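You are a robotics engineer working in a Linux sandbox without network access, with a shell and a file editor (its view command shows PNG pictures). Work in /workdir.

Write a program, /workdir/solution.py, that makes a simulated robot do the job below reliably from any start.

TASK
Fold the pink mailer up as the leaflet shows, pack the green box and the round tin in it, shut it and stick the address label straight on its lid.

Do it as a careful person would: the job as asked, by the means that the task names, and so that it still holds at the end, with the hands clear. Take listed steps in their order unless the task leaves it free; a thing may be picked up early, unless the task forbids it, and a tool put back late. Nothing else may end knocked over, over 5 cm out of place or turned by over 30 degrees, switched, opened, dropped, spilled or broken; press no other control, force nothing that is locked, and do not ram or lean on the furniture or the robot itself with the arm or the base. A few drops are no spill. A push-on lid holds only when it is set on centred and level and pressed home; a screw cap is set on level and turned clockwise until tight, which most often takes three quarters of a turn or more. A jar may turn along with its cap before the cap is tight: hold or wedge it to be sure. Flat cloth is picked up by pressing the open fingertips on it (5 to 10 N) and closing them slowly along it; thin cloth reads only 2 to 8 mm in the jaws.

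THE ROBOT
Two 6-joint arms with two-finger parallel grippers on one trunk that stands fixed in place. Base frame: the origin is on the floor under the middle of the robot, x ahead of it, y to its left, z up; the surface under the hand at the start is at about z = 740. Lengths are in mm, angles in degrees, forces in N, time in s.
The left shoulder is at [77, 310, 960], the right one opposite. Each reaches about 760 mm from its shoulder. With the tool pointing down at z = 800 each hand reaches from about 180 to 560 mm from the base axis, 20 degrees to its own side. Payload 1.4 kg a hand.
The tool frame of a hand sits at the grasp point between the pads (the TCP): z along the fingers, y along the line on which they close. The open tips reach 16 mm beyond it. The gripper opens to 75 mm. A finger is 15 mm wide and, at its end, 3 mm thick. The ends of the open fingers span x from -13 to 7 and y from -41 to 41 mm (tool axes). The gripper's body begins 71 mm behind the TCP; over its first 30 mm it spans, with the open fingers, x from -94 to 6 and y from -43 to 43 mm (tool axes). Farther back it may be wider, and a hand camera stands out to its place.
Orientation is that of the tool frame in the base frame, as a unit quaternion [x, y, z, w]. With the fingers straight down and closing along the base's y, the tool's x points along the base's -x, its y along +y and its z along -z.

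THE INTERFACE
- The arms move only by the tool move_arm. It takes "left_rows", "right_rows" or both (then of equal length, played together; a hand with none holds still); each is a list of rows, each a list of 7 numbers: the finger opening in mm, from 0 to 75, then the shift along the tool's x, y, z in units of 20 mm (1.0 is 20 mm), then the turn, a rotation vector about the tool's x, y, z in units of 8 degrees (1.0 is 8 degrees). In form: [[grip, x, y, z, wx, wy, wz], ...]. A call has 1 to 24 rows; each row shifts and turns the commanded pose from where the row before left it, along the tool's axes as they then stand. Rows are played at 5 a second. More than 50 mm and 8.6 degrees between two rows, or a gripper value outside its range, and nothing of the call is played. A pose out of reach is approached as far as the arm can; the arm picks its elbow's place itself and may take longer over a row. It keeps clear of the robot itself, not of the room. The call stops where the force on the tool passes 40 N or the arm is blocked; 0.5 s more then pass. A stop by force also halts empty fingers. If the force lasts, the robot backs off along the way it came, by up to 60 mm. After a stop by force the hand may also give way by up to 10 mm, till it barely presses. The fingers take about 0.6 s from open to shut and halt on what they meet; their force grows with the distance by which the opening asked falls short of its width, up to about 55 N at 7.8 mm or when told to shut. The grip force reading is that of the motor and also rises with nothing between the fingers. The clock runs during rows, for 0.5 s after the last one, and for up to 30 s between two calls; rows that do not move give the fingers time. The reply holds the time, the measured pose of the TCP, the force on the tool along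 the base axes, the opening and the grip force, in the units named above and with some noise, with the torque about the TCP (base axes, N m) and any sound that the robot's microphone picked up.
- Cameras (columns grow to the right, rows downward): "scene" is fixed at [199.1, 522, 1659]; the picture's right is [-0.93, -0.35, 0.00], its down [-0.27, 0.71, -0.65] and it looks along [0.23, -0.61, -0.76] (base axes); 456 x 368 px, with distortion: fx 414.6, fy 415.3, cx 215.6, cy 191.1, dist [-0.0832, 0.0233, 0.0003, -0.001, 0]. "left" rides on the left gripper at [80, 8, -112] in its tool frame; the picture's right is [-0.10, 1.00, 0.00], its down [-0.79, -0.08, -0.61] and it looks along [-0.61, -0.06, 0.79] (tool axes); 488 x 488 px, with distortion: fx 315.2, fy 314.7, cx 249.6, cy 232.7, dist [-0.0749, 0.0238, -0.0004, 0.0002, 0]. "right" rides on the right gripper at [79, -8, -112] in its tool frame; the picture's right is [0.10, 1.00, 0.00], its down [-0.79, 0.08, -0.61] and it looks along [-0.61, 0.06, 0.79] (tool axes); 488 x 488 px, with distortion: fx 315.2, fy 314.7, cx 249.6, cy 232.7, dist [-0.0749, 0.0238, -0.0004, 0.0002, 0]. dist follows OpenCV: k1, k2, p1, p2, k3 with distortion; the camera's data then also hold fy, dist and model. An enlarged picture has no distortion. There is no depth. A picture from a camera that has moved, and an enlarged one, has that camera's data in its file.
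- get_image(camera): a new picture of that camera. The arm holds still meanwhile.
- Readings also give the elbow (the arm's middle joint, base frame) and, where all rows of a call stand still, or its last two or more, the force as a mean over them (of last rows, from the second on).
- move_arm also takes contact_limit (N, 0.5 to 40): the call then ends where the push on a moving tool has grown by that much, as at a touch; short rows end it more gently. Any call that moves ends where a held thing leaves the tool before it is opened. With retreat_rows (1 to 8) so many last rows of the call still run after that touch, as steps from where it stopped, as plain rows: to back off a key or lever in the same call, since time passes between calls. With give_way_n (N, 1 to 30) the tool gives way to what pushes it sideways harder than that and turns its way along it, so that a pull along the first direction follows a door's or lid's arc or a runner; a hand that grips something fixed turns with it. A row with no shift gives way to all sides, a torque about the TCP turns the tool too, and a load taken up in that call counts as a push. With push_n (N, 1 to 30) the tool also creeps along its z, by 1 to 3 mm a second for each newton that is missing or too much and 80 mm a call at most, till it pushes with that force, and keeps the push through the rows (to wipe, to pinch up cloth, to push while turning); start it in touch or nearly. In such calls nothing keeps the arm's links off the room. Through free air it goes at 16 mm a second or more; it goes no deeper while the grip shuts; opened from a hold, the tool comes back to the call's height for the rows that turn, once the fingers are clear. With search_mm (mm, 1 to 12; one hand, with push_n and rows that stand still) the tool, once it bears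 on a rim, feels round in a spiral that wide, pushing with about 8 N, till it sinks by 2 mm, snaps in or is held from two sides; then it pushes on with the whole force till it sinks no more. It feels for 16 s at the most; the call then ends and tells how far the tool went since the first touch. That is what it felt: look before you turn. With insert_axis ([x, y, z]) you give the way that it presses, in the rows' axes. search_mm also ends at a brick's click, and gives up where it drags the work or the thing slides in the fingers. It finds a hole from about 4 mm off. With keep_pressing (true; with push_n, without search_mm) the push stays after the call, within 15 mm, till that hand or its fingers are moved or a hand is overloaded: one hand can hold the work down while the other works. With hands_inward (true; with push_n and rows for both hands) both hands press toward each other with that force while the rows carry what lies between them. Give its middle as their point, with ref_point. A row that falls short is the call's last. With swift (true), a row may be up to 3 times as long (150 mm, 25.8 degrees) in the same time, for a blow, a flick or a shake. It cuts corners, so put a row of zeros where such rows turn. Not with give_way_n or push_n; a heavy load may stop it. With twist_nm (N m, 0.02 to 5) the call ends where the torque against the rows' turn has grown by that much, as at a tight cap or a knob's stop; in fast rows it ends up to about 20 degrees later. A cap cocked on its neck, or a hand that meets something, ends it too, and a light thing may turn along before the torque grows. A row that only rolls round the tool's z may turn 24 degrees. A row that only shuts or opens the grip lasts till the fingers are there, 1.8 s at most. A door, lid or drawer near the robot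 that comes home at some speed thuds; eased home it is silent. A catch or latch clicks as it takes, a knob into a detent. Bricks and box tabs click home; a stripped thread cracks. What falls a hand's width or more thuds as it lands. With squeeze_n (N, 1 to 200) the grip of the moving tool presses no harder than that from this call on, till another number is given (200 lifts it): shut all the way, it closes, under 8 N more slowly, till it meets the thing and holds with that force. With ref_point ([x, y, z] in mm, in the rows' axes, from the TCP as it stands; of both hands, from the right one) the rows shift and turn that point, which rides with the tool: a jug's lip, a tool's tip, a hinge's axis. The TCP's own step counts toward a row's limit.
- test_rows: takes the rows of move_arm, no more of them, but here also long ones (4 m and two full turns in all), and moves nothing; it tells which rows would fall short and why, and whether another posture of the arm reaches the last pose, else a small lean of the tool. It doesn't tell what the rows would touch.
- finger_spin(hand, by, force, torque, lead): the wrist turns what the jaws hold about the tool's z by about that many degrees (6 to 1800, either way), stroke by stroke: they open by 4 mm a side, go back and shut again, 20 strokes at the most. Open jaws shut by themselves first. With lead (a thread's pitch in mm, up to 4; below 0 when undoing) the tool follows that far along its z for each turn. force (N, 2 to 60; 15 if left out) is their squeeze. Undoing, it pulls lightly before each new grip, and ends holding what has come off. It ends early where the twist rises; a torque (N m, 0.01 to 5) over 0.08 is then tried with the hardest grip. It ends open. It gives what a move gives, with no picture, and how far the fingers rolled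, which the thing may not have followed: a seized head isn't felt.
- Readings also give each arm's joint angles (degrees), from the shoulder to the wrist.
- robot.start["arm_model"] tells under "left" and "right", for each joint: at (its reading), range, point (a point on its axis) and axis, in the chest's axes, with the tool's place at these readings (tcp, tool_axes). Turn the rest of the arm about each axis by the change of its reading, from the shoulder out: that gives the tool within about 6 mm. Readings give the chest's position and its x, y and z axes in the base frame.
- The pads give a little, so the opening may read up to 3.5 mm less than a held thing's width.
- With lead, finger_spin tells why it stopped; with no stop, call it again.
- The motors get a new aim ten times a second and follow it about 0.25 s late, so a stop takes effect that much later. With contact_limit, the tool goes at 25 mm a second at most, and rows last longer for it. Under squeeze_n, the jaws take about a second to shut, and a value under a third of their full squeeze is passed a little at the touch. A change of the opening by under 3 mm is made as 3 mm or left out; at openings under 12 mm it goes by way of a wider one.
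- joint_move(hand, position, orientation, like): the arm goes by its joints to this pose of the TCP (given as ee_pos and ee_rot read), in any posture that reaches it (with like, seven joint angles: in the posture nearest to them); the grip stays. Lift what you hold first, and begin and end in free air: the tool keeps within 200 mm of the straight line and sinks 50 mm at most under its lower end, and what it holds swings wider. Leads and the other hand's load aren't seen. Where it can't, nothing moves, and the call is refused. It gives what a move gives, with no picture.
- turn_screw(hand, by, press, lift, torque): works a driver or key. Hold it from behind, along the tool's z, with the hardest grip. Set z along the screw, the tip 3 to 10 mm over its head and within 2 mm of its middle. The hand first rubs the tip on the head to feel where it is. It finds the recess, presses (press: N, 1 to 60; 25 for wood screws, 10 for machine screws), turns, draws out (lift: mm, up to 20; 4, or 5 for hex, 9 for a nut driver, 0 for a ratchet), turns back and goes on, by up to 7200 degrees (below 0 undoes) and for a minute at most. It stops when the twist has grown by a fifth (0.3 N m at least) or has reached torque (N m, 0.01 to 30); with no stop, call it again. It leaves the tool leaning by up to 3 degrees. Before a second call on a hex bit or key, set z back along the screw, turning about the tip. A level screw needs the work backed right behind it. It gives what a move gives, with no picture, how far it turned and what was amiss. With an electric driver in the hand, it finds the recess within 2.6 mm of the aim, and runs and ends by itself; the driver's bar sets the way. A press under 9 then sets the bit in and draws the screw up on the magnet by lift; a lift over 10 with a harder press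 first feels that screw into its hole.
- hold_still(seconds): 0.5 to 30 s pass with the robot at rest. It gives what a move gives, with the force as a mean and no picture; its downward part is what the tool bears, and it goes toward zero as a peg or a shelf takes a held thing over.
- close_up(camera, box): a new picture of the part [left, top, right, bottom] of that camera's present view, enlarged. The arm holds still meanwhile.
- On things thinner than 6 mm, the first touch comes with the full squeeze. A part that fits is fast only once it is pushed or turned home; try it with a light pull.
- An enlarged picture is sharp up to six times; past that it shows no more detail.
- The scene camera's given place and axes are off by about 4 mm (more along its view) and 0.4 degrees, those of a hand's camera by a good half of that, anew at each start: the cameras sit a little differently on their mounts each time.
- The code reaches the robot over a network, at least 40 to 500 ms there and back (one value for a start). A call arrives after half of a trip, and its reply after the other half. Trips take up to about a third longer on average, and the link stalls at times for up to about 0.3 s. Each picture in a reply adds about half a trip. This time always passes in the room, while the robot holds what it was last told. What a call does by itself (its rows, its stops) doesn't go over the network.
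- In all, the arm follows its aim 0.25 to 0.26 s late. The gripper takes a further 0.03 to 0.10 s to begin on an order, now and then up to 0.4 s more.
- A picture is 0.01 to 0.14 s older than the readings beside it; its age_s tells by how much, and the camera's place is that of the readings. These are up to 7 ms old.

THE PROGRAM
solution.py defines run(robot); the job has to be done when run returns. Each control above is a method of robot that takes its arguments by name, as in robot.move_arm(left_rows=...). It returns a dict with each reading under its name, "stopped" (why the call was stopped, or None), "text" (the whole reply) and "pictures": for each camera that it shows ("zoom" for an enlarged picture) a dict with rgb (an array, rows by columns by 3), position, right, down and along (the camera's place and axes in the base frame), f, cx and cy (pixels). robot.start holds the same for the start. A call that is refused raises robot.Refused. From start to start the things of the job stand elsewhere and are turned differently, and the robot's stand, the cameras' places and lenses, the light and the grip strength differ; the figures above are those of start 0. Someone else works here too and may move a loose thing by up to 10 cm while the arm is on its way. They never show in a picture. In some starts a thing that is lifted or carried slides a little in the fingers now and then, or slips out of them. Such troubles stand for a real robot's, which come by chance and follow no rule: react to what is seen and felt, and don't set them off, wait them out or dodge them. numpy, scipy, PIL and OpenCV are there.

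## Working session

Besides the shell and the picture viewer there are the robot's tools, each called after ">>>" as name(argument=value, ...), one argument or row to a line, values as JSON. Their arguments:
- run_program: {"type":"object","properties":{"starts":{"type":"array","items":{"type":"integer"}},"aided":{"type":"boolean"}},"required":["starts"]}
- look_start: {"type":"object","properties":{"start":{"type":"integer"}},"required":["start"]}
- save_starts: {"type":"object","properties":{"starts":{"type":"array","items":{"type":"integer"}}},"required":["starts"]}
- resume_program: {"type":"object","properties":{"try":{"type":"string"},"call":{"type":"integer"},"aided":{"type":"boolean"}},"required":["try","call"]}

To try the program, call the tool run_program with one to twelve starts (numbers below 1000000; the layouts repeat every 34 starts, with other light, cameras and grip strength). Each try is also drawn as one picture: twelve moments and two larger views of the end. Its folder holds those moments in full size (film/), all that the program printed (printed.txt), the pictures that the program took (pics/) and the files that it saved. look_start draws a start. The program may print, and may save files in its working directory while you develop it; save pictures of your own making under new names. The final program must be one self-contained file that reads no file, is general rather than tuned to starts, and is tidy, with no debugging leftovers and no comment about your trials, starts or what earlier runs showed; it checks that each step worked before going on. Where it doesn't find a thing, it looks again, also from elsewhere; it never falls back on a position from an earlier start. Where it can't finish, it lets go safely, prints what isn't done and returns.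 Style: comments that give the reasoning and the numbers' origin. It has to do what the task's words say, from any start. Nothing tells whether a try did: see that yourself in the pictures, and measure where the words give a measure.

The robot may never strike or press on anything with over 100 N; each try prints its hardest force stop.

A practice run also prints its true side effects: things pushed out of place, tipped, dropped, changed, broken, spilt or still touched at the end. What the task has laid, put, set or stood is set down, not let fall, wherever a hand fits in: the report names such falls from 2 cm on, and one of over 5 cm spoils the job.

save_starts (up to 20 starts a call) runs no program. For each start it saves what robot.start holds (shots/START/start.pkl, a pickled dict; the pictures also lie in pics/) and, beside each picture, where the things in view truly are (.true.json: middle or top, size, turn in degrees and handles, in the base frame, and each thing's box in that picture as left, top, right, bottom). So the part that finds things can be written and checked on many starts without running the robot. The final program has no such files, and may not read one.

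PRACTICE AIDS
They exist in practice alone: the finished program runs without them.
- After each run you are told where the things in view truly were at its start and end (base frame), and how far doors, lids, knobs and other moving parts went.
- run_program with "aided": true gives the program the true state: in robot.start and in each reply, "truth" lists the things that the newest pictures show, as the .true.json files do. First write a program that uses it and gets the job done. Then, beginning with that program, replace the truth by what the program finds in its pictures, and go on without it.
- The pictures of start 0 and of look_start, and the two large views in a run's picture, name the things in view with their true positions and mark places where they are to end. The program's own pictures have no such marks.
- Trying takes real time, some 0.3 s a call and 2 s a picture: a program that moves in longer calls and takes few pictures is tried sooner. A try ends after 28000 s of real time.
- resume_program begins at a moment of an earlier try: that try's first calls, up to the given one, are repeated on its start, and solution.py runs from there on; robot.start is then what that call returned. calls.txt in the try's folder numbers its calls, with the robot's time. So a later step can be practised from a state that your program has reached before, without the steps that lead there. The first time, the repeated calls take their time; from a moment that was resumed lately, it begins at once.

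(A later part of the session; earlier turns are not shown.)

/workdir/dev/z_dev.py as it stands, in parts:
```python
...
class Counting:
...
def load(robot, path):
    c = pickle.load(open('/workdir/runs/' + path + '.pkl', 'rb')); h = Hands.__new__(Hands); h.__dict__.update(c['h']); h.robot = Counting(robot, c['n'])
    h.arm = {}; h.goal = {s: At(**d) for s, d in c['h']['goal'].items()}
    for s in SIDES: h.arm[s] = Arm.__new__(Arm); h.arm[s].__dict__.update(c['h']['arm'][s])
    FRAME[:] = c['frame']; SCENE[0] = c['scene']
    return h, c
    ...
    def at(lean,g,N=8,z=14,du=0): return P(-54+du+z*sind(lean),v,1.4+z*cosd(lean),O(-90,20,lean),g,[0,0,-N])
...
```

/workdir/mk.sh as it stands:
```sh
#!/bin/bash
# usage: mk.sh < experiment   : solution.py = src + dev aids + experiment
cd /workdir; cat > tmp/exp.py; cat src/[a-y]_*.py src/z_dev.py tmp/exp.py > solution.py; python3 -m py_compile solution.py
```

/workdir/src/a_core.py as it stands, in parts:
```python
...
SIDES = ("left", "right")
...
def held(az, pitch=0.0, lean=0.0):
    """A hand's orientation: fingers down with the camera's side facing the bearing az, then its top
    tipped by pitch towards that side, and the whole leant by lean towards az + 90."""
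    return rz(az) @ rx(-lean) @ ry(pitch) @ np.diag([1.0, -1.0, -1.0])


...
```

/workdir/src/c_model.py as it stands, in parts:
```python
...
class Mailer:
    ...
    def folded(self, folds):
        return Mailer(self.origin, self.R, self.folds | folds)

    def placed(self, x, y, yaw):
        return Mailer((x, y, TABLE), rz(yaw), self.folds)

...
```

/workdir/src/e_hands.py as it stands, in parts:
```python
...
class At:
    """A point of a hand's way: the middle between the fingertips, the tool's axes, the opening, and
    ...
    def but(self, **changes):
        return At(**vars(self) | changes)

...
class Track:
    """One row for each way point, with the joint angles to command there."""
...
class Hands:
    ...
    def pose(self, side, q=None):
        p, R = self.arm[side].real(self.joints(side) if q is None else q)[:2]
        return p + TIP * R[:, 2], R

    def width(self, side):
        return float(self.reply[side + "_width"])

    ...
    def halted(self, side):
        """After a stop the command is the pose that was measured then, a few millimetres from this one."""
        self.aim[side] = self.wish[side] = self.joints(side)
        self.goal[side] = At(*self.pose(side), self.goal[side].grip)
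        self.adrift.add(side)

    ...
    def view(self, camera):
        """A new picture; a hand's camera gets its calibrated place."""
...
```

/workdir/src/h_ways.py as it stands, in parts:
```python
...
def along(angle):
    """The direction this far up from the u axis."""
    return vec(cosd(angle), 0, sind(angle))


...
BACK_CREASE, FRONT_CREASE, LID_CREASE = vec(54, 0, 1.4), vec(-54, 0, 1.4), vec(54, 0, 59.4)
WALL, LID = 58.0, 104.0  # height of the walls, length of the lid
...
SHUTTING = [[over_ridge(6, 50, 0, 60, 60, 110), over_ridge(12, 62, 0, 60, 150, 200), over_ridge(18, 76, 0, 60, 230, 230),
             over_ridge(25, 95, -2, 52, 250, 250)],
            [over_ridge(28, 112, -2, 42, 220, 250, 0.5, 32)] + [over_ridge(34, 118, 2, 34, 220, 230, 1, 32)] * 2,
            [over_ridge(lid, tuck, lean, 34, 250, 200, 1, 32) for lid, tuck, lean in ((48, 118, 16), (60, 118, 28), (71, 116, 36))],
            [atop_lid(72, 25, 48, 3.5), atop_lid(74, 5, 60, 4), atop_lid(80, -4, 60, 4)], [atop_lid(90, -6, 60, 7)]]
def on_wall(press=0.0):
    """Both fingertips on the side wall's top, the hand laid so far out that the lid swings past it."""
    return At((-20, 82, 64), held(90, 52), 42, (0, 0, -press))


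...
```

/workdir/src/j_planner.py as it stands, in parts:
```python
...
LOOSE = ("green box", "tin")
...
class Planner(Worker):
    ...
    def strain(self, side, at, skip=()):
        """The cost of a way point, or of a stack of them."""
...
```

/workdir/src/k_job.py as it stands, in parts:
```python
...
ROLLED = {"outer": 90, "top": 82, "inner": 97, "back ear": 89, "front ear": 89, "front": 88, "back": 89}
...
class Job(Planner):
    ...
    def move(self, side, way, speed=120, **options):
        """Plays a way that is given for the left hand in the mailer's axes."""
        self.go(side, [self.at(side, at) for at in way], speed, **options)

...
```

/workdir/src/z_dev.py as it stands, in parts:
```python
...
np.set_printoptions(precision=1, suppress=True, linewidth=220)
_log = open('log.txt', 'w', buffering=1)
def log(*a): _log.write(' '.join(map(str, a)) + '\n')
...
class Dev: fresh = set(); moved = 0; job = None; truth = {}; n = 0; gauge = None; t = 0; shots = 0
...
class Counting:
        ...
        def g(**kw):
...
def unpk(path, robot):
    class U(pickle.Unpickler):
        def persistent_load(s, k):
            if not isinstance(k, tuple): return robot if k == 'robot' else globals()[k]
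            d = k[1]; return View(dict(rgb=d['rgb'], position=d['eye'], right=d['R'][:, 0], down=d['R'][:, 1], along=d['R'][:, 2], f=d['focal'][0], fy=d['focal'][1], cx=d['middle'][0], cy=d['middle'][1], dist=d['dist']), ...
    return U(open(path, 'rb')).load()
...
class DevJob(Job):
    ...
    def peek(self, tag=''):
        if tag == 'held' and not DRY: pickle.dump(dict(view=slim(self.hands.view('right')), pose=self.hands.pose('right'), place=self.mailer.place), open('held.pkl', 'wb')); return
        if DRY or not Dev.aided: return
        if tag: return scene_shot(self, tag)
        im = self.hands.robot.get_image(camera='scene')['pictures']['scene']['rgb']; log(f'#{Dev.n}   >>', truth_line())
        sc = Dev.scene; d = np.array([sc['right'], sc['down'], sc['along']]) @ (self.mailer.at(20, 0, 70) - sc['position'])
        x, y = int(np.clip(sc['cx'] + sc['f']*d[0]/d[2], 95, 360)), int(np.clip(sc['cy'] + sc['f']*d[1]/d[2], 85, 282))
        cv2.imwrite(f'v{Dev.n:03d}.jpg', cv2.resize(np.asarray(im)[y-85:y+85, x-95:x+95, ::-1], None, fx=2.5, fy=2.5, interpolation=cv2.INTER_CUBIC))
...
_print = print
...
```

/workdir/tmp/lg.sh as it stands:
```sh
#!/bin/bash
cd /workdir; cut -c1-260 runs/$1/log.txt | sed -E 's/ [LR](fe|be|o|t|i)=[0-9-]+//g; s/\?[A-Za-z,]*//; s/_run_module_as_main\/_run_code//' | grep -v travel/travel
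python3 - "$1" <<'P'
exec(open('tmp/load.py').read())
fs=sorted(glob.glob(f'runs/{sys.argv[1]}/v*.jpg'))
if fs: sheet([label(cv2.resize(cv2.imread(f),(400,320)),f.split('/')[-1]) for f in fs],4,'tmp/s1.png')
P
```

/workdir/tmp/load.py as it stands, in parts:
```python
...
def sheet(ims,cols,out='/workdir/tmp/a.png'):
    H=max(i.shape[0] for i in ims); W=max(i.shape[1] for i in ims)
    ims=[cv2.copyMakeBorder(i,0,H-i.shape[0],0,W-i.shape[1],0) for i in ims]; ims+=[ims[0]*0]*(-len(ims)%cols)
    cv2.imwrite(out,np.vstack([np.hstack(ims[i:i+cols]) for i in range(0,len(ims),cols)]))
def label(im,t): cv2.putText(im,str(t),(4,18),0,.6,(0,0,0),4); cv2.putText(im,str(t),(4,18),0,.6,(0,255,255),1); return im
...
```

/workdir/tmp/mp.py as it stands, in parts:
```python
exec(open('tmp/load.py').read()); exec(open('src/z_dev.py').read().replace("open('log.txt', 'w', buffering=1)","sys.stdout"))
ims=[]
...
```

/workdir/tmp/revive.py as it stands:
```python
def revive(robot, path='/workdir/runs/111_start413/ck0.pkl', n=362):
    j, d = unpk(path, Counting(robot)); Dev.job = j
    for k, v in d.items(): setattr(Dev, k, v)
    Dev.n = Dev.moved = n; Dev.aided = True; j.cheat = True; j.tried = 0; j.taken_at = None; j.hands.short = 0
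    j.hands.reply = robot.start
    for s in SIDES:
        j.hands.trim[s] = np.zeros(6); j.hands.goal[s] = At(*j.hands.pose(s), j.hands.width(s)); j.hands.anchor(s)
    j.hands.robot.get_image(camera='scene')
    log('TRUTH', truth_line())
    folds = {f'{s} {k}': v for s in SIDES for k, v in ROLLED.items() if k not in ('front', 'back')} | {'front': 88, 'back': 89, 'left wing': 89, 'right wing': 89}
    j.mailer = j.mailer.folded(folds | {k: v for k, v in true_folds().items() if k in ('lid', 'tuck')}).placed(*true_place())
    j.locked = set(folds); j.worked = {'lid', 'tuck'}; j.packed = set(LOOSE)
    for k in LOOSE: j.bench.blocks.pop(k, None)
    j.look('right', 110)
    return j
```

View /workdir/tmp/s1.png

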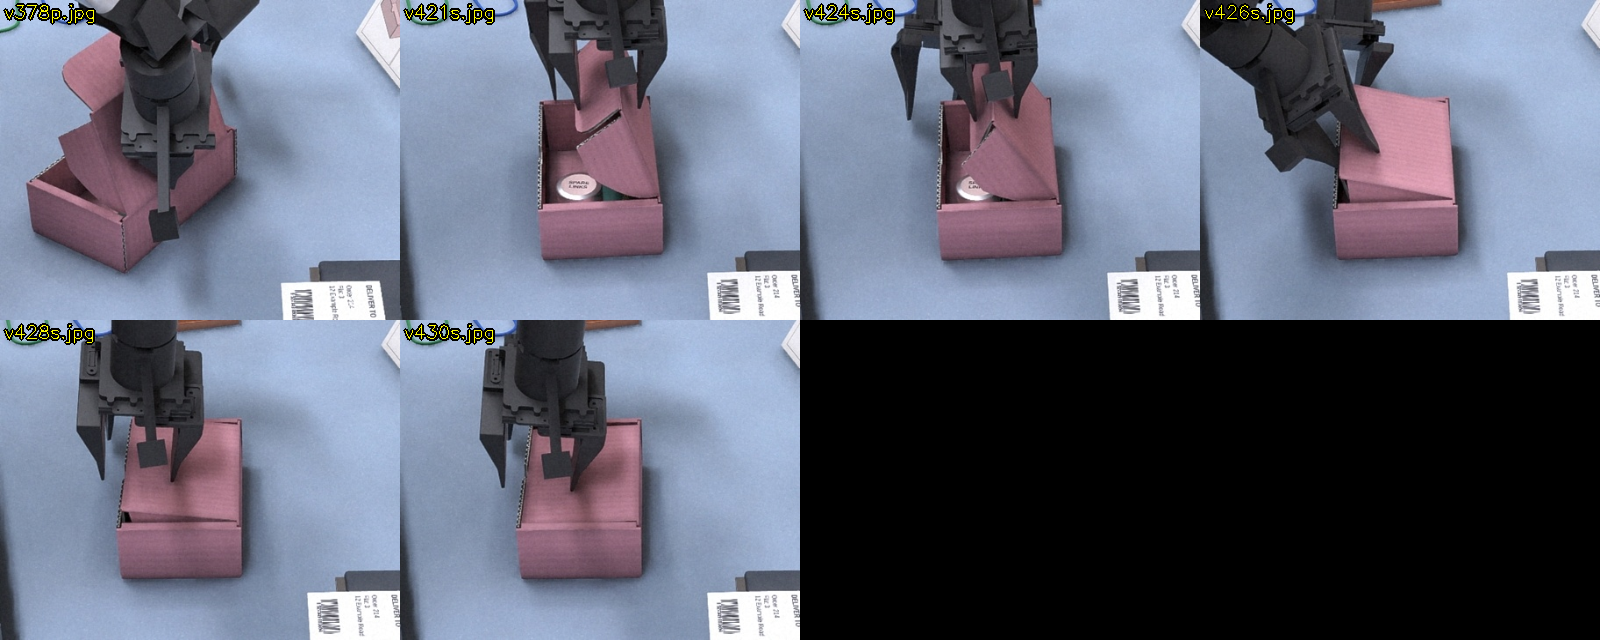

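```bash
cd /workdir && grep -n "def held" -A12 src/a_core.py; grep -n "def hand_at" -B14 -A12 src/*.py | cut -d- -f3- | cut -c1-170; cat > tmp/reach.py <<'E'
exec(open('tmp/load.py').read())
exec(open('src/z_dev.py').read().replace("open('log.txt', 'w', buffering=1)","open('/dev/null','w')"))
def by_tuck(lid, tuck, grip, pitch, v=52):
    ridge = LID_CREASE + [0, v, 0] + LID * along(90+lid)
    return At(ridge + 30 * along(90+lid + tuck), held(90, pitch, lid + tuck), grip)
for f in sorted(glob.glob('runs/109_*/ck13.pkl')):
    j,d=unpk(f,None)
    row=[]
    for side in SIDES:
        for pitch in (30,45,60,75):
            c=[j.strain(side,j.at(side,by_tuck(l,t,30,pitch))) for l,t in ((56,35),(30,20),(0,15),(-30,15))]
            row.append('%s%d:%d/%d'%(side[0],pitch,c[0],max(c[1:])))
        row.append('w%d |'%j.strain(side,j.at(side,on_wall(8).but(R=held(90,58)))))
    _print(f[9:17],j.mailer.place,' '.join(row))
E
python3 tmp/reach.py
```

```text
91:def held(az, pitch=0.0, lean=0.0):
92-    """A hand's orientation: fingers down with the camera's side facing the bearing az, then its top
93-    tipped by pitch towards that side, and the whole leant by lean towards az + 90."""
94-    return rz(az) @ rx(-lean) @ ry(pitch) @ np.diag([1.0, -1.0, -1.0])
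95-
96-
97-def grid(*axes):
98-    return np.stack(np.meshgrid(*axes, indexing="ij"), -1).reshape(-1, len(axes)).astype(float)
99-
100-
101-# ---------------------------------------------------------------------------- the arms
102-
103-class Arm:


SHUT, SPREADING = hand_spheres(0), hand_spheres(1) - hand_spheres(0)
# The larger spheres by which the robot keeps the gripper off its own body, fitted to what test_rows refuses.
GUARD = np.array([(94, 0, -125, 14), (-40, 0, -142, 38)] + [(x, s * y, z, r) for s in (-1, 1) for x, y, z, r in (
    (-83, 42, -61, 28), (-7, 34, -53, 37), (-2, 35, -1, 19))], float)


def carried(spheres, p, R):
    """Spheres in tool axes, in the base frame."""
    centres = spheres[..., :3] @ inverse(R) + p[..., None, :]
    return np.concatenate([centres, np.broadcast_to(spheres[..., 3:], centres.shape[:-1] + (1,))], -1)


src/b_shape.py:29:def hand_at(p, R, opening):
    return carried(SHUT + np.multiply.outer(opening, SPREADING), p, R)


def links_at(p, R, P, A):
    """Spheres of the wrist's motors, the forearm, the elbow and the upper arm, from what Arm.chain gives."""
    elbow, knuckle, axis = P[..., 2, :], P[..., 3, :], A[..., 3, :]
    wrist = p + R @ vec(-44, 0, -167)
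    out, ridge = unit(P[..., 4, :] - wrist), unit(cross(knuckle - elbow, axis))
    spheres = [(wrist + out * d, 34) for d in (50, 68)] + [(knuckle + axis * d, 34) for d in (-12, 12)]
    spheres += [((wrist + out * 55) * (1 - f) + (knuckle + out * 25) * f, 26) for f in (0.5, 0.9)]
    spheres += [((elbow + ridge * 45) * (1 - f) + knuckle * f, 36) for f in np.linspace(0.1, 0.85, 6)]
    spheres += [(elbow * (1 - f) + P[..., 1, :] * f, 48) for f in np.linspace(-0.15, 1, 6)]
start340 [409.4 -38.3  -3.1] l30:2720/3361 l45:3468/1040 l60:3061/323 l75:2138/0 w0 | r30:4518/854 r45:6033/355 r60:6157/0 r75:4451/0 w0 |
start346 [403.9 -11.   -6.6] l30:3478/3113 l45:4163/1165 l60:3418/529 l75:2138/12 w0 | r30:3004/614 r45:4323/8 r60:5130/0 r75:4497/0 w0 |
start349 [380.8  21.   -8.5] l30:5532/1202 l45:6294/661 l60:5267/518 l75:2988/122 w0 | r30:2213/294 r45:3304/0 r60:4290/0 r75:4531/0 w0 |
start365 [399.3  18.3  -8.4] l30:4081/2418 l45:4373/1080 l60:3007/606 l75:1720/447 w0 | r30:2198/556 r45:3273/0 r60:4256/0 r75:4337/0 w0 |
start369 [400.5 -23.7  -1.4] l30:3277/1787 l45:4202/610 l60:4402/5 l75:3042/0 w0 | r30:4167/850 r45:5557/335 r60:5747/0 r75:4252/0 w0 |
start370 [388.5 -41.3 -10.1] l30:3480/3867 l45:4151/1557 l60:3506/625 l75:2274/11 w0 | r30:3747/98 r45:5686/0 r60:7166/0 r75:6704/1 w0 |
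start372 [405.5 -34.4   3.5] l30:2116/1221 l45:2917/357 l60:3346/0 l75:2493/0 w0 | r30:5604/1490 r45:6713/720 r60:6048/393 r75:3775/0 w557 |
start381 [391.   21.5  -7.2] l30:5174/1532 l45:5940/762 l60:4912/464 l75:2881/85 w0 | r30:2229/507 r45:3257/0 r60:4200/0 r75:4224/0 w153 |
start385 [386.1  26.8 -10.9] l30:6363/1826 l45:6830/955 l60:5432/704 l75:3360/888 w0 | r30:1741/270 r45:2607/0 r60:3518/0 r75:3827/0 w0 |
start386 [370.   51.3  -5.4] l30:7117/787 l45:8364/560 l60:7132/214 l75:4394/118 w0 | r30:1979/453 r45:2928/0 r60:3788/0 r75:4007/0 w0 |
start390 [396.7  23.1 -10.2] l30:5554/2557 l45:5852/1238 l60:4212/745 l75:2481/756 w0 | r30:2065/425 r45:3009/0 r60:3924/0 r75:4101/0 w0 |
```

```bash
cd /workdir && cat >> tmp/revive.py <<'E'
def revive_mid(robot, at, path='/workdir/runs/111_start413/ck0.pkl', n=369):
    j, d = unpk(path, Counting(robot)); Dev.job = j
    for k, v in d.items(): setattr(Dev, k, v)
    Dev.n = Dev.moved = n; Dev.aided = True; j.cheat = True; j.tried = 0; j.taken_at = None; j.hands.short = 0
    j.hands.reply = robot.start; log(robot.start['text'][:1500])
    folds = {f'{s} {k}': v for s in SIDES for k, v in ROLLED.items() if k not in ('front', 'back')} | {'front': 88, 'back': 89, 'left wing': 89, 'right wing': 89}
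    j.mailer = j.mailer.folded(folds | {'lid': 2, 'tuck': 41}).placed(376.2, -27.5, -13.3)
    j.locked = set(folds); j.worked = {'lid', 'tuck'}; j.packed = set(LOOSE)
    for k in LOOSE: j.bench.blocks.pop(k, None)
    for s in SIDES: j.hands.trim[s] = np.zeros(6); j.hands.goal[s] = At(*j.hands.pose(s), j.hands.width(s)); j.hands.halted(s)
    h = j.hands; g = j.at('right', at); h.goal['right'] = g; h.aim['right'] = h.wish['right'] = Track(h.arm['right'], [g]).aims[0]
    p, R = h.pose('right'); log('HAND', j.mailer.R.T @ (p - j.mailer.origin), 'd', j.mailer.R.T @ (p - g.tip))
    j.holds['right'] = 'ridge'
    return j
E
(cat tmp/revive.py; cat <<'E'
def run(robot):
    try:
        self = revive_mid(robot, SHUTTING[2][-1])
        self.peek('a')
        cv2.imwrite('v369r.jpg', self.hands.view('right').rgb[..., ::-1])
        for way in SHUTTING[3:]:
            for at in way:
                self.move("right", [at], 40); log('   grip', self.hands.reply['right_grip_force']); self.peek('a')
    except Exception: log(traceback.format_exc())
E
) | ./mk.sh
```

```text
(no output)
```

>>> resume_program(
  try="110_start413",
  call=369,
  aided=true,
)

```text
start 413: the program ran to its end; ended at 623 s after 10 calls; force stops 0; side effects: mo mailer lid is still touched; picture: runs/116_start413/film.png
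truly, at the start (base frame, mm): pink mailer middle [338.0, -79.0, 741.0], turned -88.0 degrees; green box middle [502.0, 187.0, 749.0], turned -137.0 degrees; pink mailer inside top [342.0, -79.0, 743.0], turned -88.0 degrees; round tin middle [325.0, 218.0, 748.0], turned -100.0 degrees; address label middle [443.0, -295.0, 815.0], turned -103.0 degrees; pink mailer right outer wall middle [342.0, -197.0, 741.0], turned to -0.0 degrees (shut 90.0, open 0.0); pink mailer right wall top middle [343.0, -229.0, 741.0], turned to 0.0 degrees (shut 90.0, open 0.0); pink mailer right back ear middle [423.0, -185.0, 741.0], turned to 0.0 degrees (shut 90.0, open 0.0); pink mailer right inner wall middle [344.0, -261.0, 741.0], turned to 0.0 degrees (shut 90.0, open 0.0); pink mailer right front ear middle [260.0, -191.0, 741.0], turned to -0.0 degrees (shut 90.0, open 0.0); pink mailer back wall middle [421.0, -76.0, 741.0], turned to -0.0 degrees (shut 90.0, open 0.0); pink mailer left inner wall middle [331.0, 102.0, 741.0], turned to 0.0 degrees (shut 90.0, open 0.0); label feeder middle [485.0, -305.0, 777.0], turned -103.0 degrees; pink mailer front wall middle [255.0, -82.0, 741.0], turned to 0.0 degrees (shut 90.0, open 0.0); pink mailer left wall top middle [332.0, 70.0, 741.0], turned to 0.0 degrees (shut 90.0, open 0.0); pink mailer right lid wing middle [506.0, -171.0, 741.0], turned to 0.0 degrees (shut 90.0, open 0.0)
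truly, at the end (base frame, mm): pink mailer middle [406.0, -38.0, 741.0], turned -101.0 degrees; green box middle [435.0, -43.0, 752.0], turned 77.0 degrees; pink mailer inside top [410.0, -38.0, 743.0], turned -101.0 degrees; round tin middle [384.0, -32.0, 751.0], turned -21.0 degrees; address label middle [443.0, -295.0, 815.0], turned -103.0 degrees; pink mailer tuck flap middle [333.0, -23.0, 790.0], turned to 32.4 degrees (shut 90.0, open 0.0); pink mailer front wall middle [353.0, -27.0, 770.0], turned to 89.8 degrees (shut 90.0, open 0.0); pink mailer lid middle [406.0, -38.0, 801.0], turned to 86.6 degrees (shut 90.0, open 0.0); pink mailer right front ear middle [359.0, -115.0, 769.0], turned to 89.5 degrees (shut 90.0, open 0.0); pink mailer right wall top middle [389.0, -121.0, 800.0], turned to 81.5 degrees (shut 90.0, open 0.0); pink mailer right lid wing middle [390.0, -113.0, 780.0], turned to 88.8 degrees (shut 90.0, open 0.0); pink mailer right inner wall middle [390.0, -117.0, 772.0], turned to 97.7 degrees (shut 90.0, open 0.0); pink mailer right outer wall middle [388.0, -124.0, 771.0], turned to 89.6 degrees (shut 90.0, open 0.0); pink mailer back wall middle [458.0, -48.0, 771.0], turned to 91.3 degrees (shut 90.0, open 0.0); pink mailer left lid wing middle [420.0, 39.0, 780.0], turned to 88.8 degrees (shut 90.0, open 0.0); pink mailer left wall top middle [423.0, 46.0, 800.0], turned to 81.8 degrees (shut 90.0, open 0.0)
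truly, parts that move: pink mailer right outer wall turns from 90 (shut) to 0 (open) degrees: -0 at the start, -0 to 89.6 on the way, 89.6 at the end; pink mailer right wall top turns from 90 (shut) to 0 (open) degrees: 0 at the start, 0 to 81.5 on the way, 81.5 at the end; pink mailer right back ear turns from 90 (shut) to 0 (open) degrees: 0 at the start, 0 to 0 on the way, 0 at the end; pink mailer right inner wall turns from 90 (shut) to 0 (open) degrees: 0 at the start, 0 to 97.7 on the way, 97.7 at the end; pink mailer right front ear turns from 90 (shut) to 0 (open) degrees: -0 at the start, -0 to 89.5 on the way, 89.5 at the end; pink mailer back wall turns from 90 (shut) to 0 (open) degrees: -0 at the start, -0 to 91.3 on the way, 91.3 at the end; pink mailer left inner wall turns from 90 (shut) to 0 (open) degrees: 0 at the start, 0 to 97.5 on the way, 97.5 at the end; pink mailer front wall turns from 90 (shut) to 0 (open) degrees: 0 at the start, 0 to 89.8 on the way, 89.8 at the end
```

```bash
cd /workdir; tmp/lg.sh 116_start413
```

```text
t: 618.2
left_ee_pos: [371.4, 205.6, 919.6]
left_ee_rot: [0.477, 0.863, -0.063, 0.151]
left_contact_force: [1.7, -1.0, 0.9]
left_wrist_torque: [-0.04, 0.0, -0.01]
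left_width: 74.8
left_grip_force: 0.1
left_joint angles: [16.3, 6.1, 0.0, 111.5, 46.9, 79.3, -40.1]
left_elbow: [106.0, 286.1, 1223.1]
right_ee_pos: [345.8, -48.0, 831.8]
right_ee_rot: [-0.614, 0.706, -0.198, 0.294]
right_contact_force: [0.1, -0.1, 1.7]
right_wrist_torque: [-0.03, 0.04, 0.01]
right_width: 32.6
right_grip_force: 0.0
right_joint angles: [57.5, 21.8, 0.0, 126.4, 2.5, 120.7, -32.8]
right_elbow: [123.0, -201.1, 1205.0]
right joints allow a turn about the tool's z of: [160.0, -80.0]
chest position: [0.1, 0.1, 960.0]
chest axes: [[1.0, 0.0, 0.0], [0.0, 1.0, 0.0], [0.0, 0.0, 1.0]]
HAND [-29.  -30.9  64.3] d [-0.9 -4.9 -7. ]
#370   >> a [399.8 -30.2  -7.3] tilt 0 F=90 B=91 lid=80 tuck=58 Lw=89 Rw=89 
#372 619.5  R2 at [-41.4 -30.1  62.4] d [ -5.6  -4.1 -10.4] r [-1.4  1.8 -0. ] F [-0.3 -1.4 -1.9] w 48.0 
   grip 0.1
#373   >> a [394.8 -30.3  -9.3] tilt 0 F=90 B=91 lid=82 tuck=48 Lw=89 Rw=89 
#374 620.9  R3 at [-52.1 -30.8  67.3] d [ -7.4  -4.8 -10.7] r [-1.4  2.1 -0.2] F [-1.6 -2.   1.2] w 60.2 
   grip 0.1
#375   >> a [390.8 -30.4 -10.3] tilt 0 F=90 B=91 lid=83 tuck=48 Lw=89 Rw=89 
#376 622.0  R2 at [-52.8 -29.6  68.7] d [-6.2 -3.6 -6.7] r [-1.5  1.6 -0.3] F [0.4 0.8 2.7] w 60.2 
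   grip 0.4
#377   >> a [390.8 -30.4 -10.3] tilt 0 F=90 B=91 lid=86 tuck=46 Lw=89 Rw=89 
#378 623.1  R2 at [-51.1 -30.4  66.4] d [-3.3 -4.4  2.5] r [-1.2  0.9 -0.8] F [-1.5 -0.7 12.4] w 60.0 
   grip 0.0
#379   >> a [390.8 -30.4 -10.3] tilt 0 F=90 B=91 lid=87 tuck=32 Lw=89 Rw=89 
```

View /workdir/tmp/s1.png

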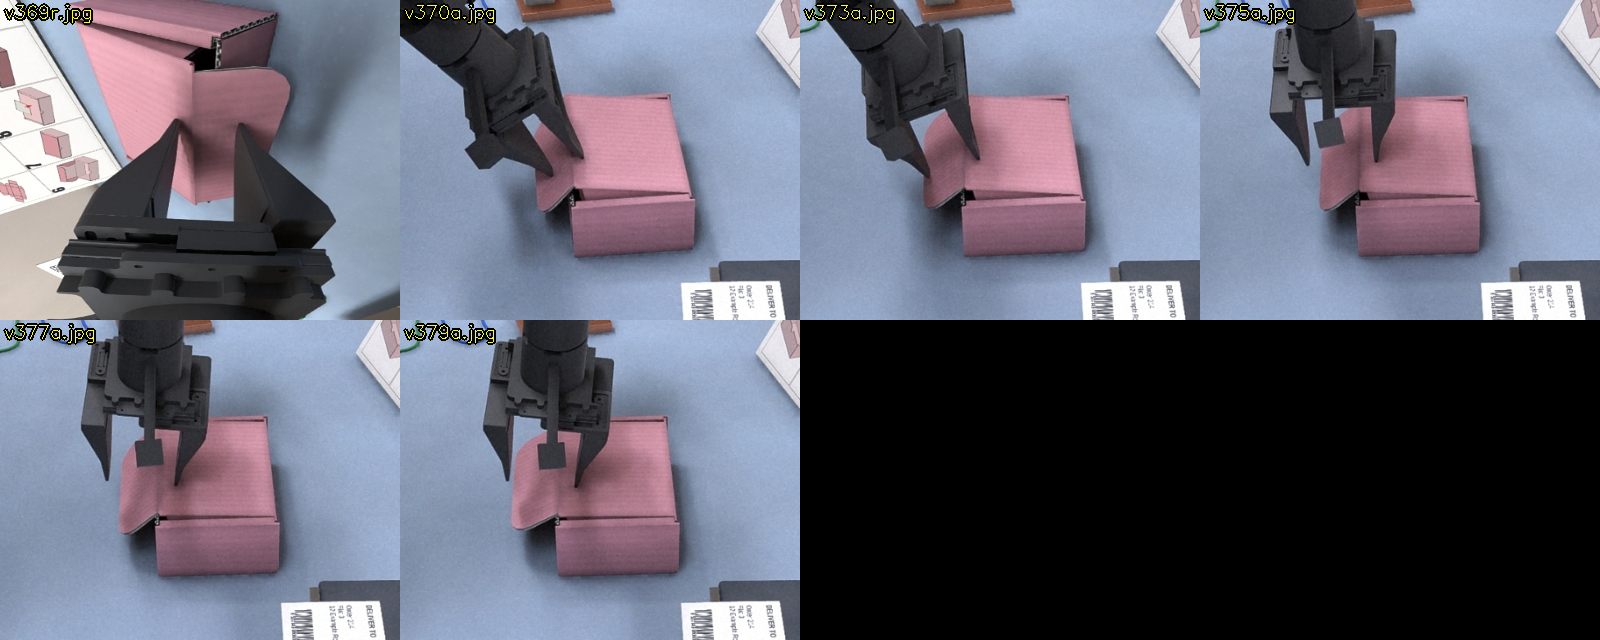

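```bash
cd /workdir && (cat tmp/revive.py; cat <<'E'
def run(robot):
    try:
        self = revive_mid(robot, SHUTTING[1][-1])
        self.peek('a')
        cv2.imwrite('v369r.jpg', self.hands.view('right').rgb[..., ::-1])
    except Exception: log(traceback.format_exc())
E
) | ./mk.sh
```

```text
(no output)
```

>>> resume_program(
  try="110_start413",
  call=366,
  aided=true,
)

```text
start 413: the program ran to its end; ended at 613 s after 2 calls; force stops 0; side effects: mo mailer flap is still touched; picture: runs/117_start413/film.png
truly, at the start (base frame, mm): pink mailer middle [338.0, -79.0, 741.0], turned -88.0 degrees; green box middle [502.0, 187.0, 749.0], turned -137.0 degrees; pink mailer inside top [342.0, -79.0, 743.0], turned -88.0 degrees; round tin middle [325.0, 218.0, 748.0], turned -100.0 degrees; address label middle [443.0, -295.0, 815.0], turned -103.0 degrees; pink mailer right outer wall middle [342.0, -197.0, 741.0], turned to -0.0 degrees (shut 90.0, open 0.0); pink mailer right wall top middle [343.0, -229.0, 741.0], turned to 0.0 degrees (shut 90.0, open 0.0); pink mailer right back ear middle [423.0, -185.0, 741.0], turned to 0.0 degrees (shut 90.0, open 0.0); pink mailer right inner wall middle [344.0, -261.0, 741.0], turned to 0.0 degrees (shut 90.0, open 0.0); pink mailer right front ear middle [260.0, -191.0, 741.0], turned to -0.0 degrees (shut 90.0, open 0.0); pink mailer back wall middle [421.0, -76.0, 741.0], turned to -0.0 degrees (shut 90.0, open 0.0); pink mailer left inner wall middle [331.0, 102.0, 741.0], turned to 0.0 degrees (shut 90.0, open 0.0); label feeder middle [485.0, -305.0, 777.0], turned -103.0 degrees; pink mailer front wall middle [255.0, -82.0, 741.0], turned to 0.0 degrees (shut 90.0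, open 0.0); pink mailer left wall top middle [332.0, 70.0, 741.0], turned to 0.0 degrees (shut 90.0, open 0.0); pink mailer right lid wing middle [506.0, -171.0, 741.0], turned to 0.0 degrees (shut 90.0, open 0.0)
truly, at the end (base frame, mm): pink mailer middle [409.0, -38.0, 741.0], turned -99.0 degrees; green box middle [438.0, -40.0, 752.0], turned 81.0 degrees; pink mailer inside top [412.0, -38.0, 743.0], turned -99.0 degrees; round tin middle [387.0, -32.0, 751.0], turned -18.0 degrees; address label middle [443.0, -295.0, 815.0], turned -103.0 degrees; pink mailer tuck flap middle [381.0, -33.0, 871.0], turned to 90.1 degrees (shut 90.0, open 0.0); pink mailer lid middle [431.0, -41.0, 843.0], turned to 33.4 degrees (shut 90.0, open 0.0); pink mailer right lid wing middle [402.0, -115.0, 831.0], turned to 88.6 degrees (shut 90.0, open 0.0); pink mailer right wall top middle [395.0, -122.0, 800.0], turned to 81.5 degrees (shut 90.0, open 0.0); pink mailer right inner wall middle [396.0, -118.0, 772.0], turned to 97.7 degrees (shut 90.0, open 0.0); pink mailer left lid wing middle [425.0, 38.0, 831.0], turned to 88.5 degrees (shut 90.0, open 0.0); pink mailer right outer wall middle [395.0, -125.0, 771.0], turned to 89.6 degrees (shut 90.0, open 0.0); pink mailer front wall middle [355.0, -29.0, 770.0], turned to 89.5 degrees (shut 90.0, open 0.0); pink mailer right front ear middle [365.0, -117.0, 769.0], turned to 89.5 degrees (shut 90.0, open 0.0); pink mailer back wall middle [461.0, -46.0, 771.0], turned to 91.3 degrees (shut 90.0, open 0.0); pink mailer left wall top middle [422.0, 46.0, 800.0], turned to 81.8 degrees (shut 90.0, open 0.0)
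truly, parts that move: pink mailer right outer wall turns from 90 (shut) to 0 (open) degrees: -0 at the start, -0 to 89.6 on the way, 89.6 at the end; pink mailer right wall top turns from 90 (shut) to 0 (open) degrees: 0 at the start, 0 to 81.5 on the way, 81.5 at the end; pink mailer right back ear turns from 90 (shut) to 0 (open) degrees: 0 at the start, 0 to 0 on the way, 0 at the end; pink mailer right inner wall turns from 90 (shut) to 0 (open) degrees: 0 at the start, 0 to 97.7 on the way, 97.7 at the end; pink mailer right front ear turns from 90 (shut) to 0 (open) degrees: -0 at the start, -0 to 89.5 on the way, 89.5 at the end; pink mailer back wall turns from 90 (shut) to 0 (open) degrees: -0 at the start, -0 to 91.3 on the way, 91.3 at the end; pink mailer left inner wall turns from 90 (shut) to 0 (open) degrees: 0 at the start, 0 to 97.5 on the way, 97.5 at the end; pink mailer front wall turns from 90 (shut) to 0 (open) degrees: 0 at the start, 0 to 89.5 on the way, 89.5 at the end
```

>>> resume_program(
  try="110_start413",
  call=367,
  aided=true,
)

```text
start 413: the program ran to its end; ended at 615 s after 2 calls; force stops 0; side effects: mo mailer flap is still touched; picture: runs/118_start413/film.png
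truly, at the start (base frame, mm): pink mailer middle [338.0, -79.0, 741.0], turned -88.0 degrees; green box middle [502.0, 187.0, 749.0], turned -137.0 degrees; pink mailer inside top [342.0, -79.0, 743.0], turned -88.0 degrees; round tin middle [325.0, 218.0, 748.0], turned -100.0 degrees; address label middle [443.0, -295.0, 815.0], turned -103.0 degrees; pink mailer right outer wall middle [342.0, -197.0, 741.0], turned to -0.0 degrees (shut 90.0, open 0.0); pink mailer right wall top middle [343.0, -229.0, 741.0], turned to 0.0 degrees (shut 90.0, open 0.0); pink mailer right back ear middle [423.0, -185.0, 741.0], turned to 0.0 degrees (shut 90.0, open 0.0); pink mailer right inner wall middle [344.0, -261.0, 741.0], turned to 0.0 degrees (shut 90.0, open 0.0); pink mailer right front ear middle [260.0, -191.0, 741.0], turned to -0.0 degrees (shut 90.0, open 0.0); pink mailer back wall middle [421.0, -76.0, 741.0], turned to -0.0 degrees (shut 90.0, open 0.0); pink mailer left inner wall middle [331.0, 102.0, 741.0], turned to 0.0 degrees (shut 90.0, open 0.0); label feeder middle [485.0, -305.0, 777.0], turned -103.0 degrees; pink mailer front wall middle [255.0, -82.0, 741.0], turned to 0.0 degrees (shut 90.0, open 0.0); pink mailer left wall top middle [332.0, 70.0, 741.0], turned to 0.0 degrees (shut 90.0, open 0.0); pink mailer right lid wing middle [506.0, -171.0, 741.0], turned to 0.0 degrees (shut 90.0, open 0.0)
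truly, at the end (base frame, mm): pink mailer middle [414.0, -38.0, 741.0], turned -98.0 degrees; green box middle [443.0, -41.0, 752.0], turned 81.0 degrees; pink mailer inside top [418.0, -39.0, 743.0], turned -98.0 degrees; round tin middle [392.0, -33.0, 751.0], turned -16.0 degrees; address label middle [443.0, -295.0, 815.0], turned -103.0 degrees; pink mailer tuck flap middle [359.0, -31.0, 847.0], turned to 63.3 degrees (shut 90.0, open 0.0); pink mailer lid middle [424.0, -40.0, 830.0], turned to 53.6 degrees (shut 90.0, open 0.0); pink mailer right lid wing middle [400.0, -115.0, 813.0], turned to 88.6 degrees (shut 90.0, open 0.0); pink mailer right wall top middle [402.0, -123.0, 800.0], turned to 81.5 degrees (shut 90.0, open 0.0); pink mailer front wall middle [360.0, -31.0, 770.0], turned to 89.5 degrees (shut 90.0, open 0.0); pink mailer right front ear middle [372.0, -118.0, 769.0], turned to 89.5 degrees (shut 90.0, open 0.0); pink mailer right inner wall middle [403.0, -119.0, 772.0], turned to 97.7 degrees (shut 90.0, open 0.0); pink mailer right outer wall middle [402.0, -126.0, 771.0], turned to 89.6 degrees (shut 90.0, open 0.0); pink mailer left lid wing middle [422.0, 39.0, 813.0], turned to 88.5 degrees (shut 90.0, open 0.0); pink mailer back wall middle [467.0, -45.0, 771.0], turned to 91.3 degrees (shut 90.0, open 0.0); pink mailer left wall top middle [426.0, 46.0, 800.0], turned to 81.8 degrees (shut 90.0, open 0.0)
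truly, parts that move: pink mailer right outer wall turns from 90 (shut) to 0 (open) degrees: -0 at the start, -0 to 89.6 on the way, 89.6 at the end; pink mailer right wall top turns from 90 (shut) to 0 (open) degrees: 0 at the start, 0 to 81.5 on the way, 81.5 at the end; pink mailer right back ear turns from 90 (shut) to 0 (open) degrees: 0 at the start, 0 to 0 on the way, 0 at the end; pink mailer right inner wall turns from 90 (shut) to 0 (open) degrees: 0 at the start, 0 to 97.7 on the way, 97.7 at the end; pink mailer right front ear turns from 90 (shut) to 0 (open) degrees: -0 at the start, -0 to 89.5 on the way, 89.5 at the end; pink mailer back wall turns from 90 (shut) to 0 (open) degrees: -0 at the start, -0 to 91.3 on the way, 91.3 at the end; pink mailer left inner wall turns from 90 (shut) to 0 (open) degrees: 0 at the start, 0 to 97.5 on the way, 97.5 at the end; pink mailer front wall turns from 90 (shut) to 0 (open) degrees: 0 at the start, 0 to 89.5 on the way, 89.5 at the end
```

>>> resume_program(
  try="110_start413",
  call=368,
  aided=true,
)

```text
start 413: the program ran to its end; ended at 616 s after 2 calls; force stops 0; side effects: mo mailer flap is still touched; picture: runs/119_start413/film.png
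truly, at the start (base frame, mm): pink mailer middle [338.0, -79.0, 741.0], turned -88.0 degrees; green box middle [502.0, 187.0, 749.0], turned -137.0 degrees; pink mailer inside top [342.0, -79.0, 743.0], turned -88.0 degrees; round tin middle [325.0, 218.0, 748.0], turned -100.0 degrees; address label middle [443.0, -295.0, 815.0], turned -103.0 degrees; pink mailer right outer wall middle [342.0, -197.0, 741.0], turned to -0.0 degrees (shut 90.0, open 0.0); pink mailer right wall top middle [343.0, -229.0, 741.0], turned to 0.0 degrees (shut 90.0, open 0.0); pink mailer right back ear middle [423.0, -185.0, 741.0], turned to 0.0 degrees (shut 90.0, open 0.0); pink mailer right inner wall middle [344.0, -261.0, 741.0], turned to 0.0 degrees (shut 90.0, open 0.0); pink mailer right front ear middle [260.0, -191.0, 741.0], turned to -0.0 degrees (shut 90.0, open 0.0); pink mailer back wall middle [421.0, -76.0, 741.0], turned to -0.0 degrees (shut 90.0, open 0.0); pink mailer left inner wall middle [331.0, 102.0, 741.0], turned to 0.0 degrees (shut 90.0, open 0.0); label feeder middle [485.0, -305.0, 777.0], turned -103.0 degrees; pink mailer front wall middle [255.0, -82.0, 741.0], turned to 0.0 degrees (shut 90.0, open 0.0); pink mailer left wall top middle [332.0, 70.0, 741.0], turned to 0.0 degrees (shut 90.0, open 0.0); pink mailer right lid wing middle [506.0, -171.0, 741.0], turned to 0.0 degrees (shut 90.0, open 0.0)
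truly, at the end (base frame, mm): pink mailer middle [414.0, -38.0, 741.0], turned -98.0 degrees; green box middle [443.0, -41.0, 752.0], turned 81.0 degrees; pink mailer inside top [418.0, -39.0, 743.0], turned -98.0 degrees; round tin middle [392.0, -34.0, 751.0], turned -16.0 degrees; address label middle [443.0, -295.0, 815.0], turned -103.0 degrees; pink mailer tuck flap middle [358.0, -31.0, 847.0], turned to 62.6 degrees (shut 90.0, open 0.0); pink mailer lid middle [423.0, -39.0, 829.0], turned to 54.2 degrees (shut 90.0, open 0.0); pink mailer right lid wing middle [400.0, -115.0, 812.0], turned to 88.6 degrees (shut 90.0, open 0.0); pink mailer right wall top middle [402.0, -123.0, 800.0], turned to 81.5 degrees (shut 90.0, open 0.0); pink mailer front wall middle [360.0, -31.0, 770.0], turned to 89.5 degrees (shut 90.0, open 0.0); pink mailer right front ear middle [372.0, -118.0, 769.0], turned to 89.5 degrees (shut 90.0, open 0.0); pink mailer right inner wall middle [403.0, -119.0, 772.0], turned to 97.7 degrees (shut 90.0, open 0.0); pink mailer right outer wall middle [402.0, -126.0, 771.0], turned to 89.6 degrees (shut 90.0, open 0.0); pink mailer left lid wing middle [422.0, 39.0, 812.0], turned to 88.5 degrees (shut 90.0, open 0.0); pink mailer back wall middle [467.0, -45.0, 771.0], turned to 91.3 degrees (shut 90.0, open 0.0); pink mailer left wall top middle [426.0, 46.0, 800.0], turned to 81.8 degrees (shut 90.0, open 0.0)
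truly, parts that move: pink mailer right outer wall turns from 90 (shut) to 0 (open) degrees: -0 at the start, -0 to 89.6 on the way, 89.6 at the end; pink mailer right wall top turns from 90 (shut) to 0 (open) degrees: 0 at the start, 0 to 81.5 on the way, 81.5 at the end; pink mailer right back ear turns from 90 (shut) to 0 (open) degrees: 0 at the start, 0 to 0 on the way, 0 at the end; pink mailer right inner wall turns from 90 (shut) to 0 (open) degrees: 0 at the start, 0 to 97.7 on the way, 97.7 at the end; pink mailer right front ear turns from 90 (shut) to 0 (open) degrees: -0 at the start, -0 to 89.5 on the way, 89.5 at the end; pink mailer back wall turns from 90 (shut) to 0 (open) degrees: -0 at the start, -0 to 91.3 on the way, 91.3 at the end; pink mailer left inner wall turns from 90 (shut) to 0 (open) degrees: 0 at the start, 0 to 0 on the way, 0 at the end; pink mailer front wall turns from 90 (shut) to 0 (open) degrees: 0 at the start, 0 to 89.5 on the way, 89.5 at the end
```

```bash
cd /workdir; for r in 117 118 119; do tmp/lg.sh ${r}_start413 | grep -E "stopped|right_(con|width|grip)|HAND|>>"; done; python3 - <<'P'
exec(open('tmp/load.py').read())
fs=sorted(glob.glob('runs/11[789]_start413/v*.jpg'))
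sheet([label(cv2.resize(cv2.imread(f),(400,360)),f[5:8]) for f in fs],6,'tmp/s1.png')
P
```

```text
right_contact_force: [-2.5, -1.8, 2.6]
right_width: 52.2
right_grip_force: 0.4
HAND [ 14.2 -28.8 127.2] d [17.6 -2.8  8.6]
#370   >> a [393.8 -30.3  -8.3] tilt 0 F=90 B=91 lid=33 tuck=90 Lw=88 Rw=89 
right_contact_force: [-0.6, -0.6, 0.1]
right_width: 32.6
right_grip_force: 0.2
stopped in row 5 (right hand): the held thing left the tool; the commanded pose is now the measured one
HAND [ -7.9 -29.8 111.9] d [-4.4 -3.8 -6.8]
#370   >> a [398.8 -30.3  -7.3] tilt 0 F=90 B=91 lid=54 tuck=63 Lw=88 Rw=89 
right_contact_force: [-0.9, -1.0, 1.3]
right_width: 32.6
right_grip_force: 0.1
HAND [ -8.7 -30.5 110.3] d [-5.2 -4.5 -8.3]
#370   >> a [398.8 -30.3  -7.3] tilt 0 F=90 B=91 lid=54 tuck=63 Lw=88 Rw=89 
```

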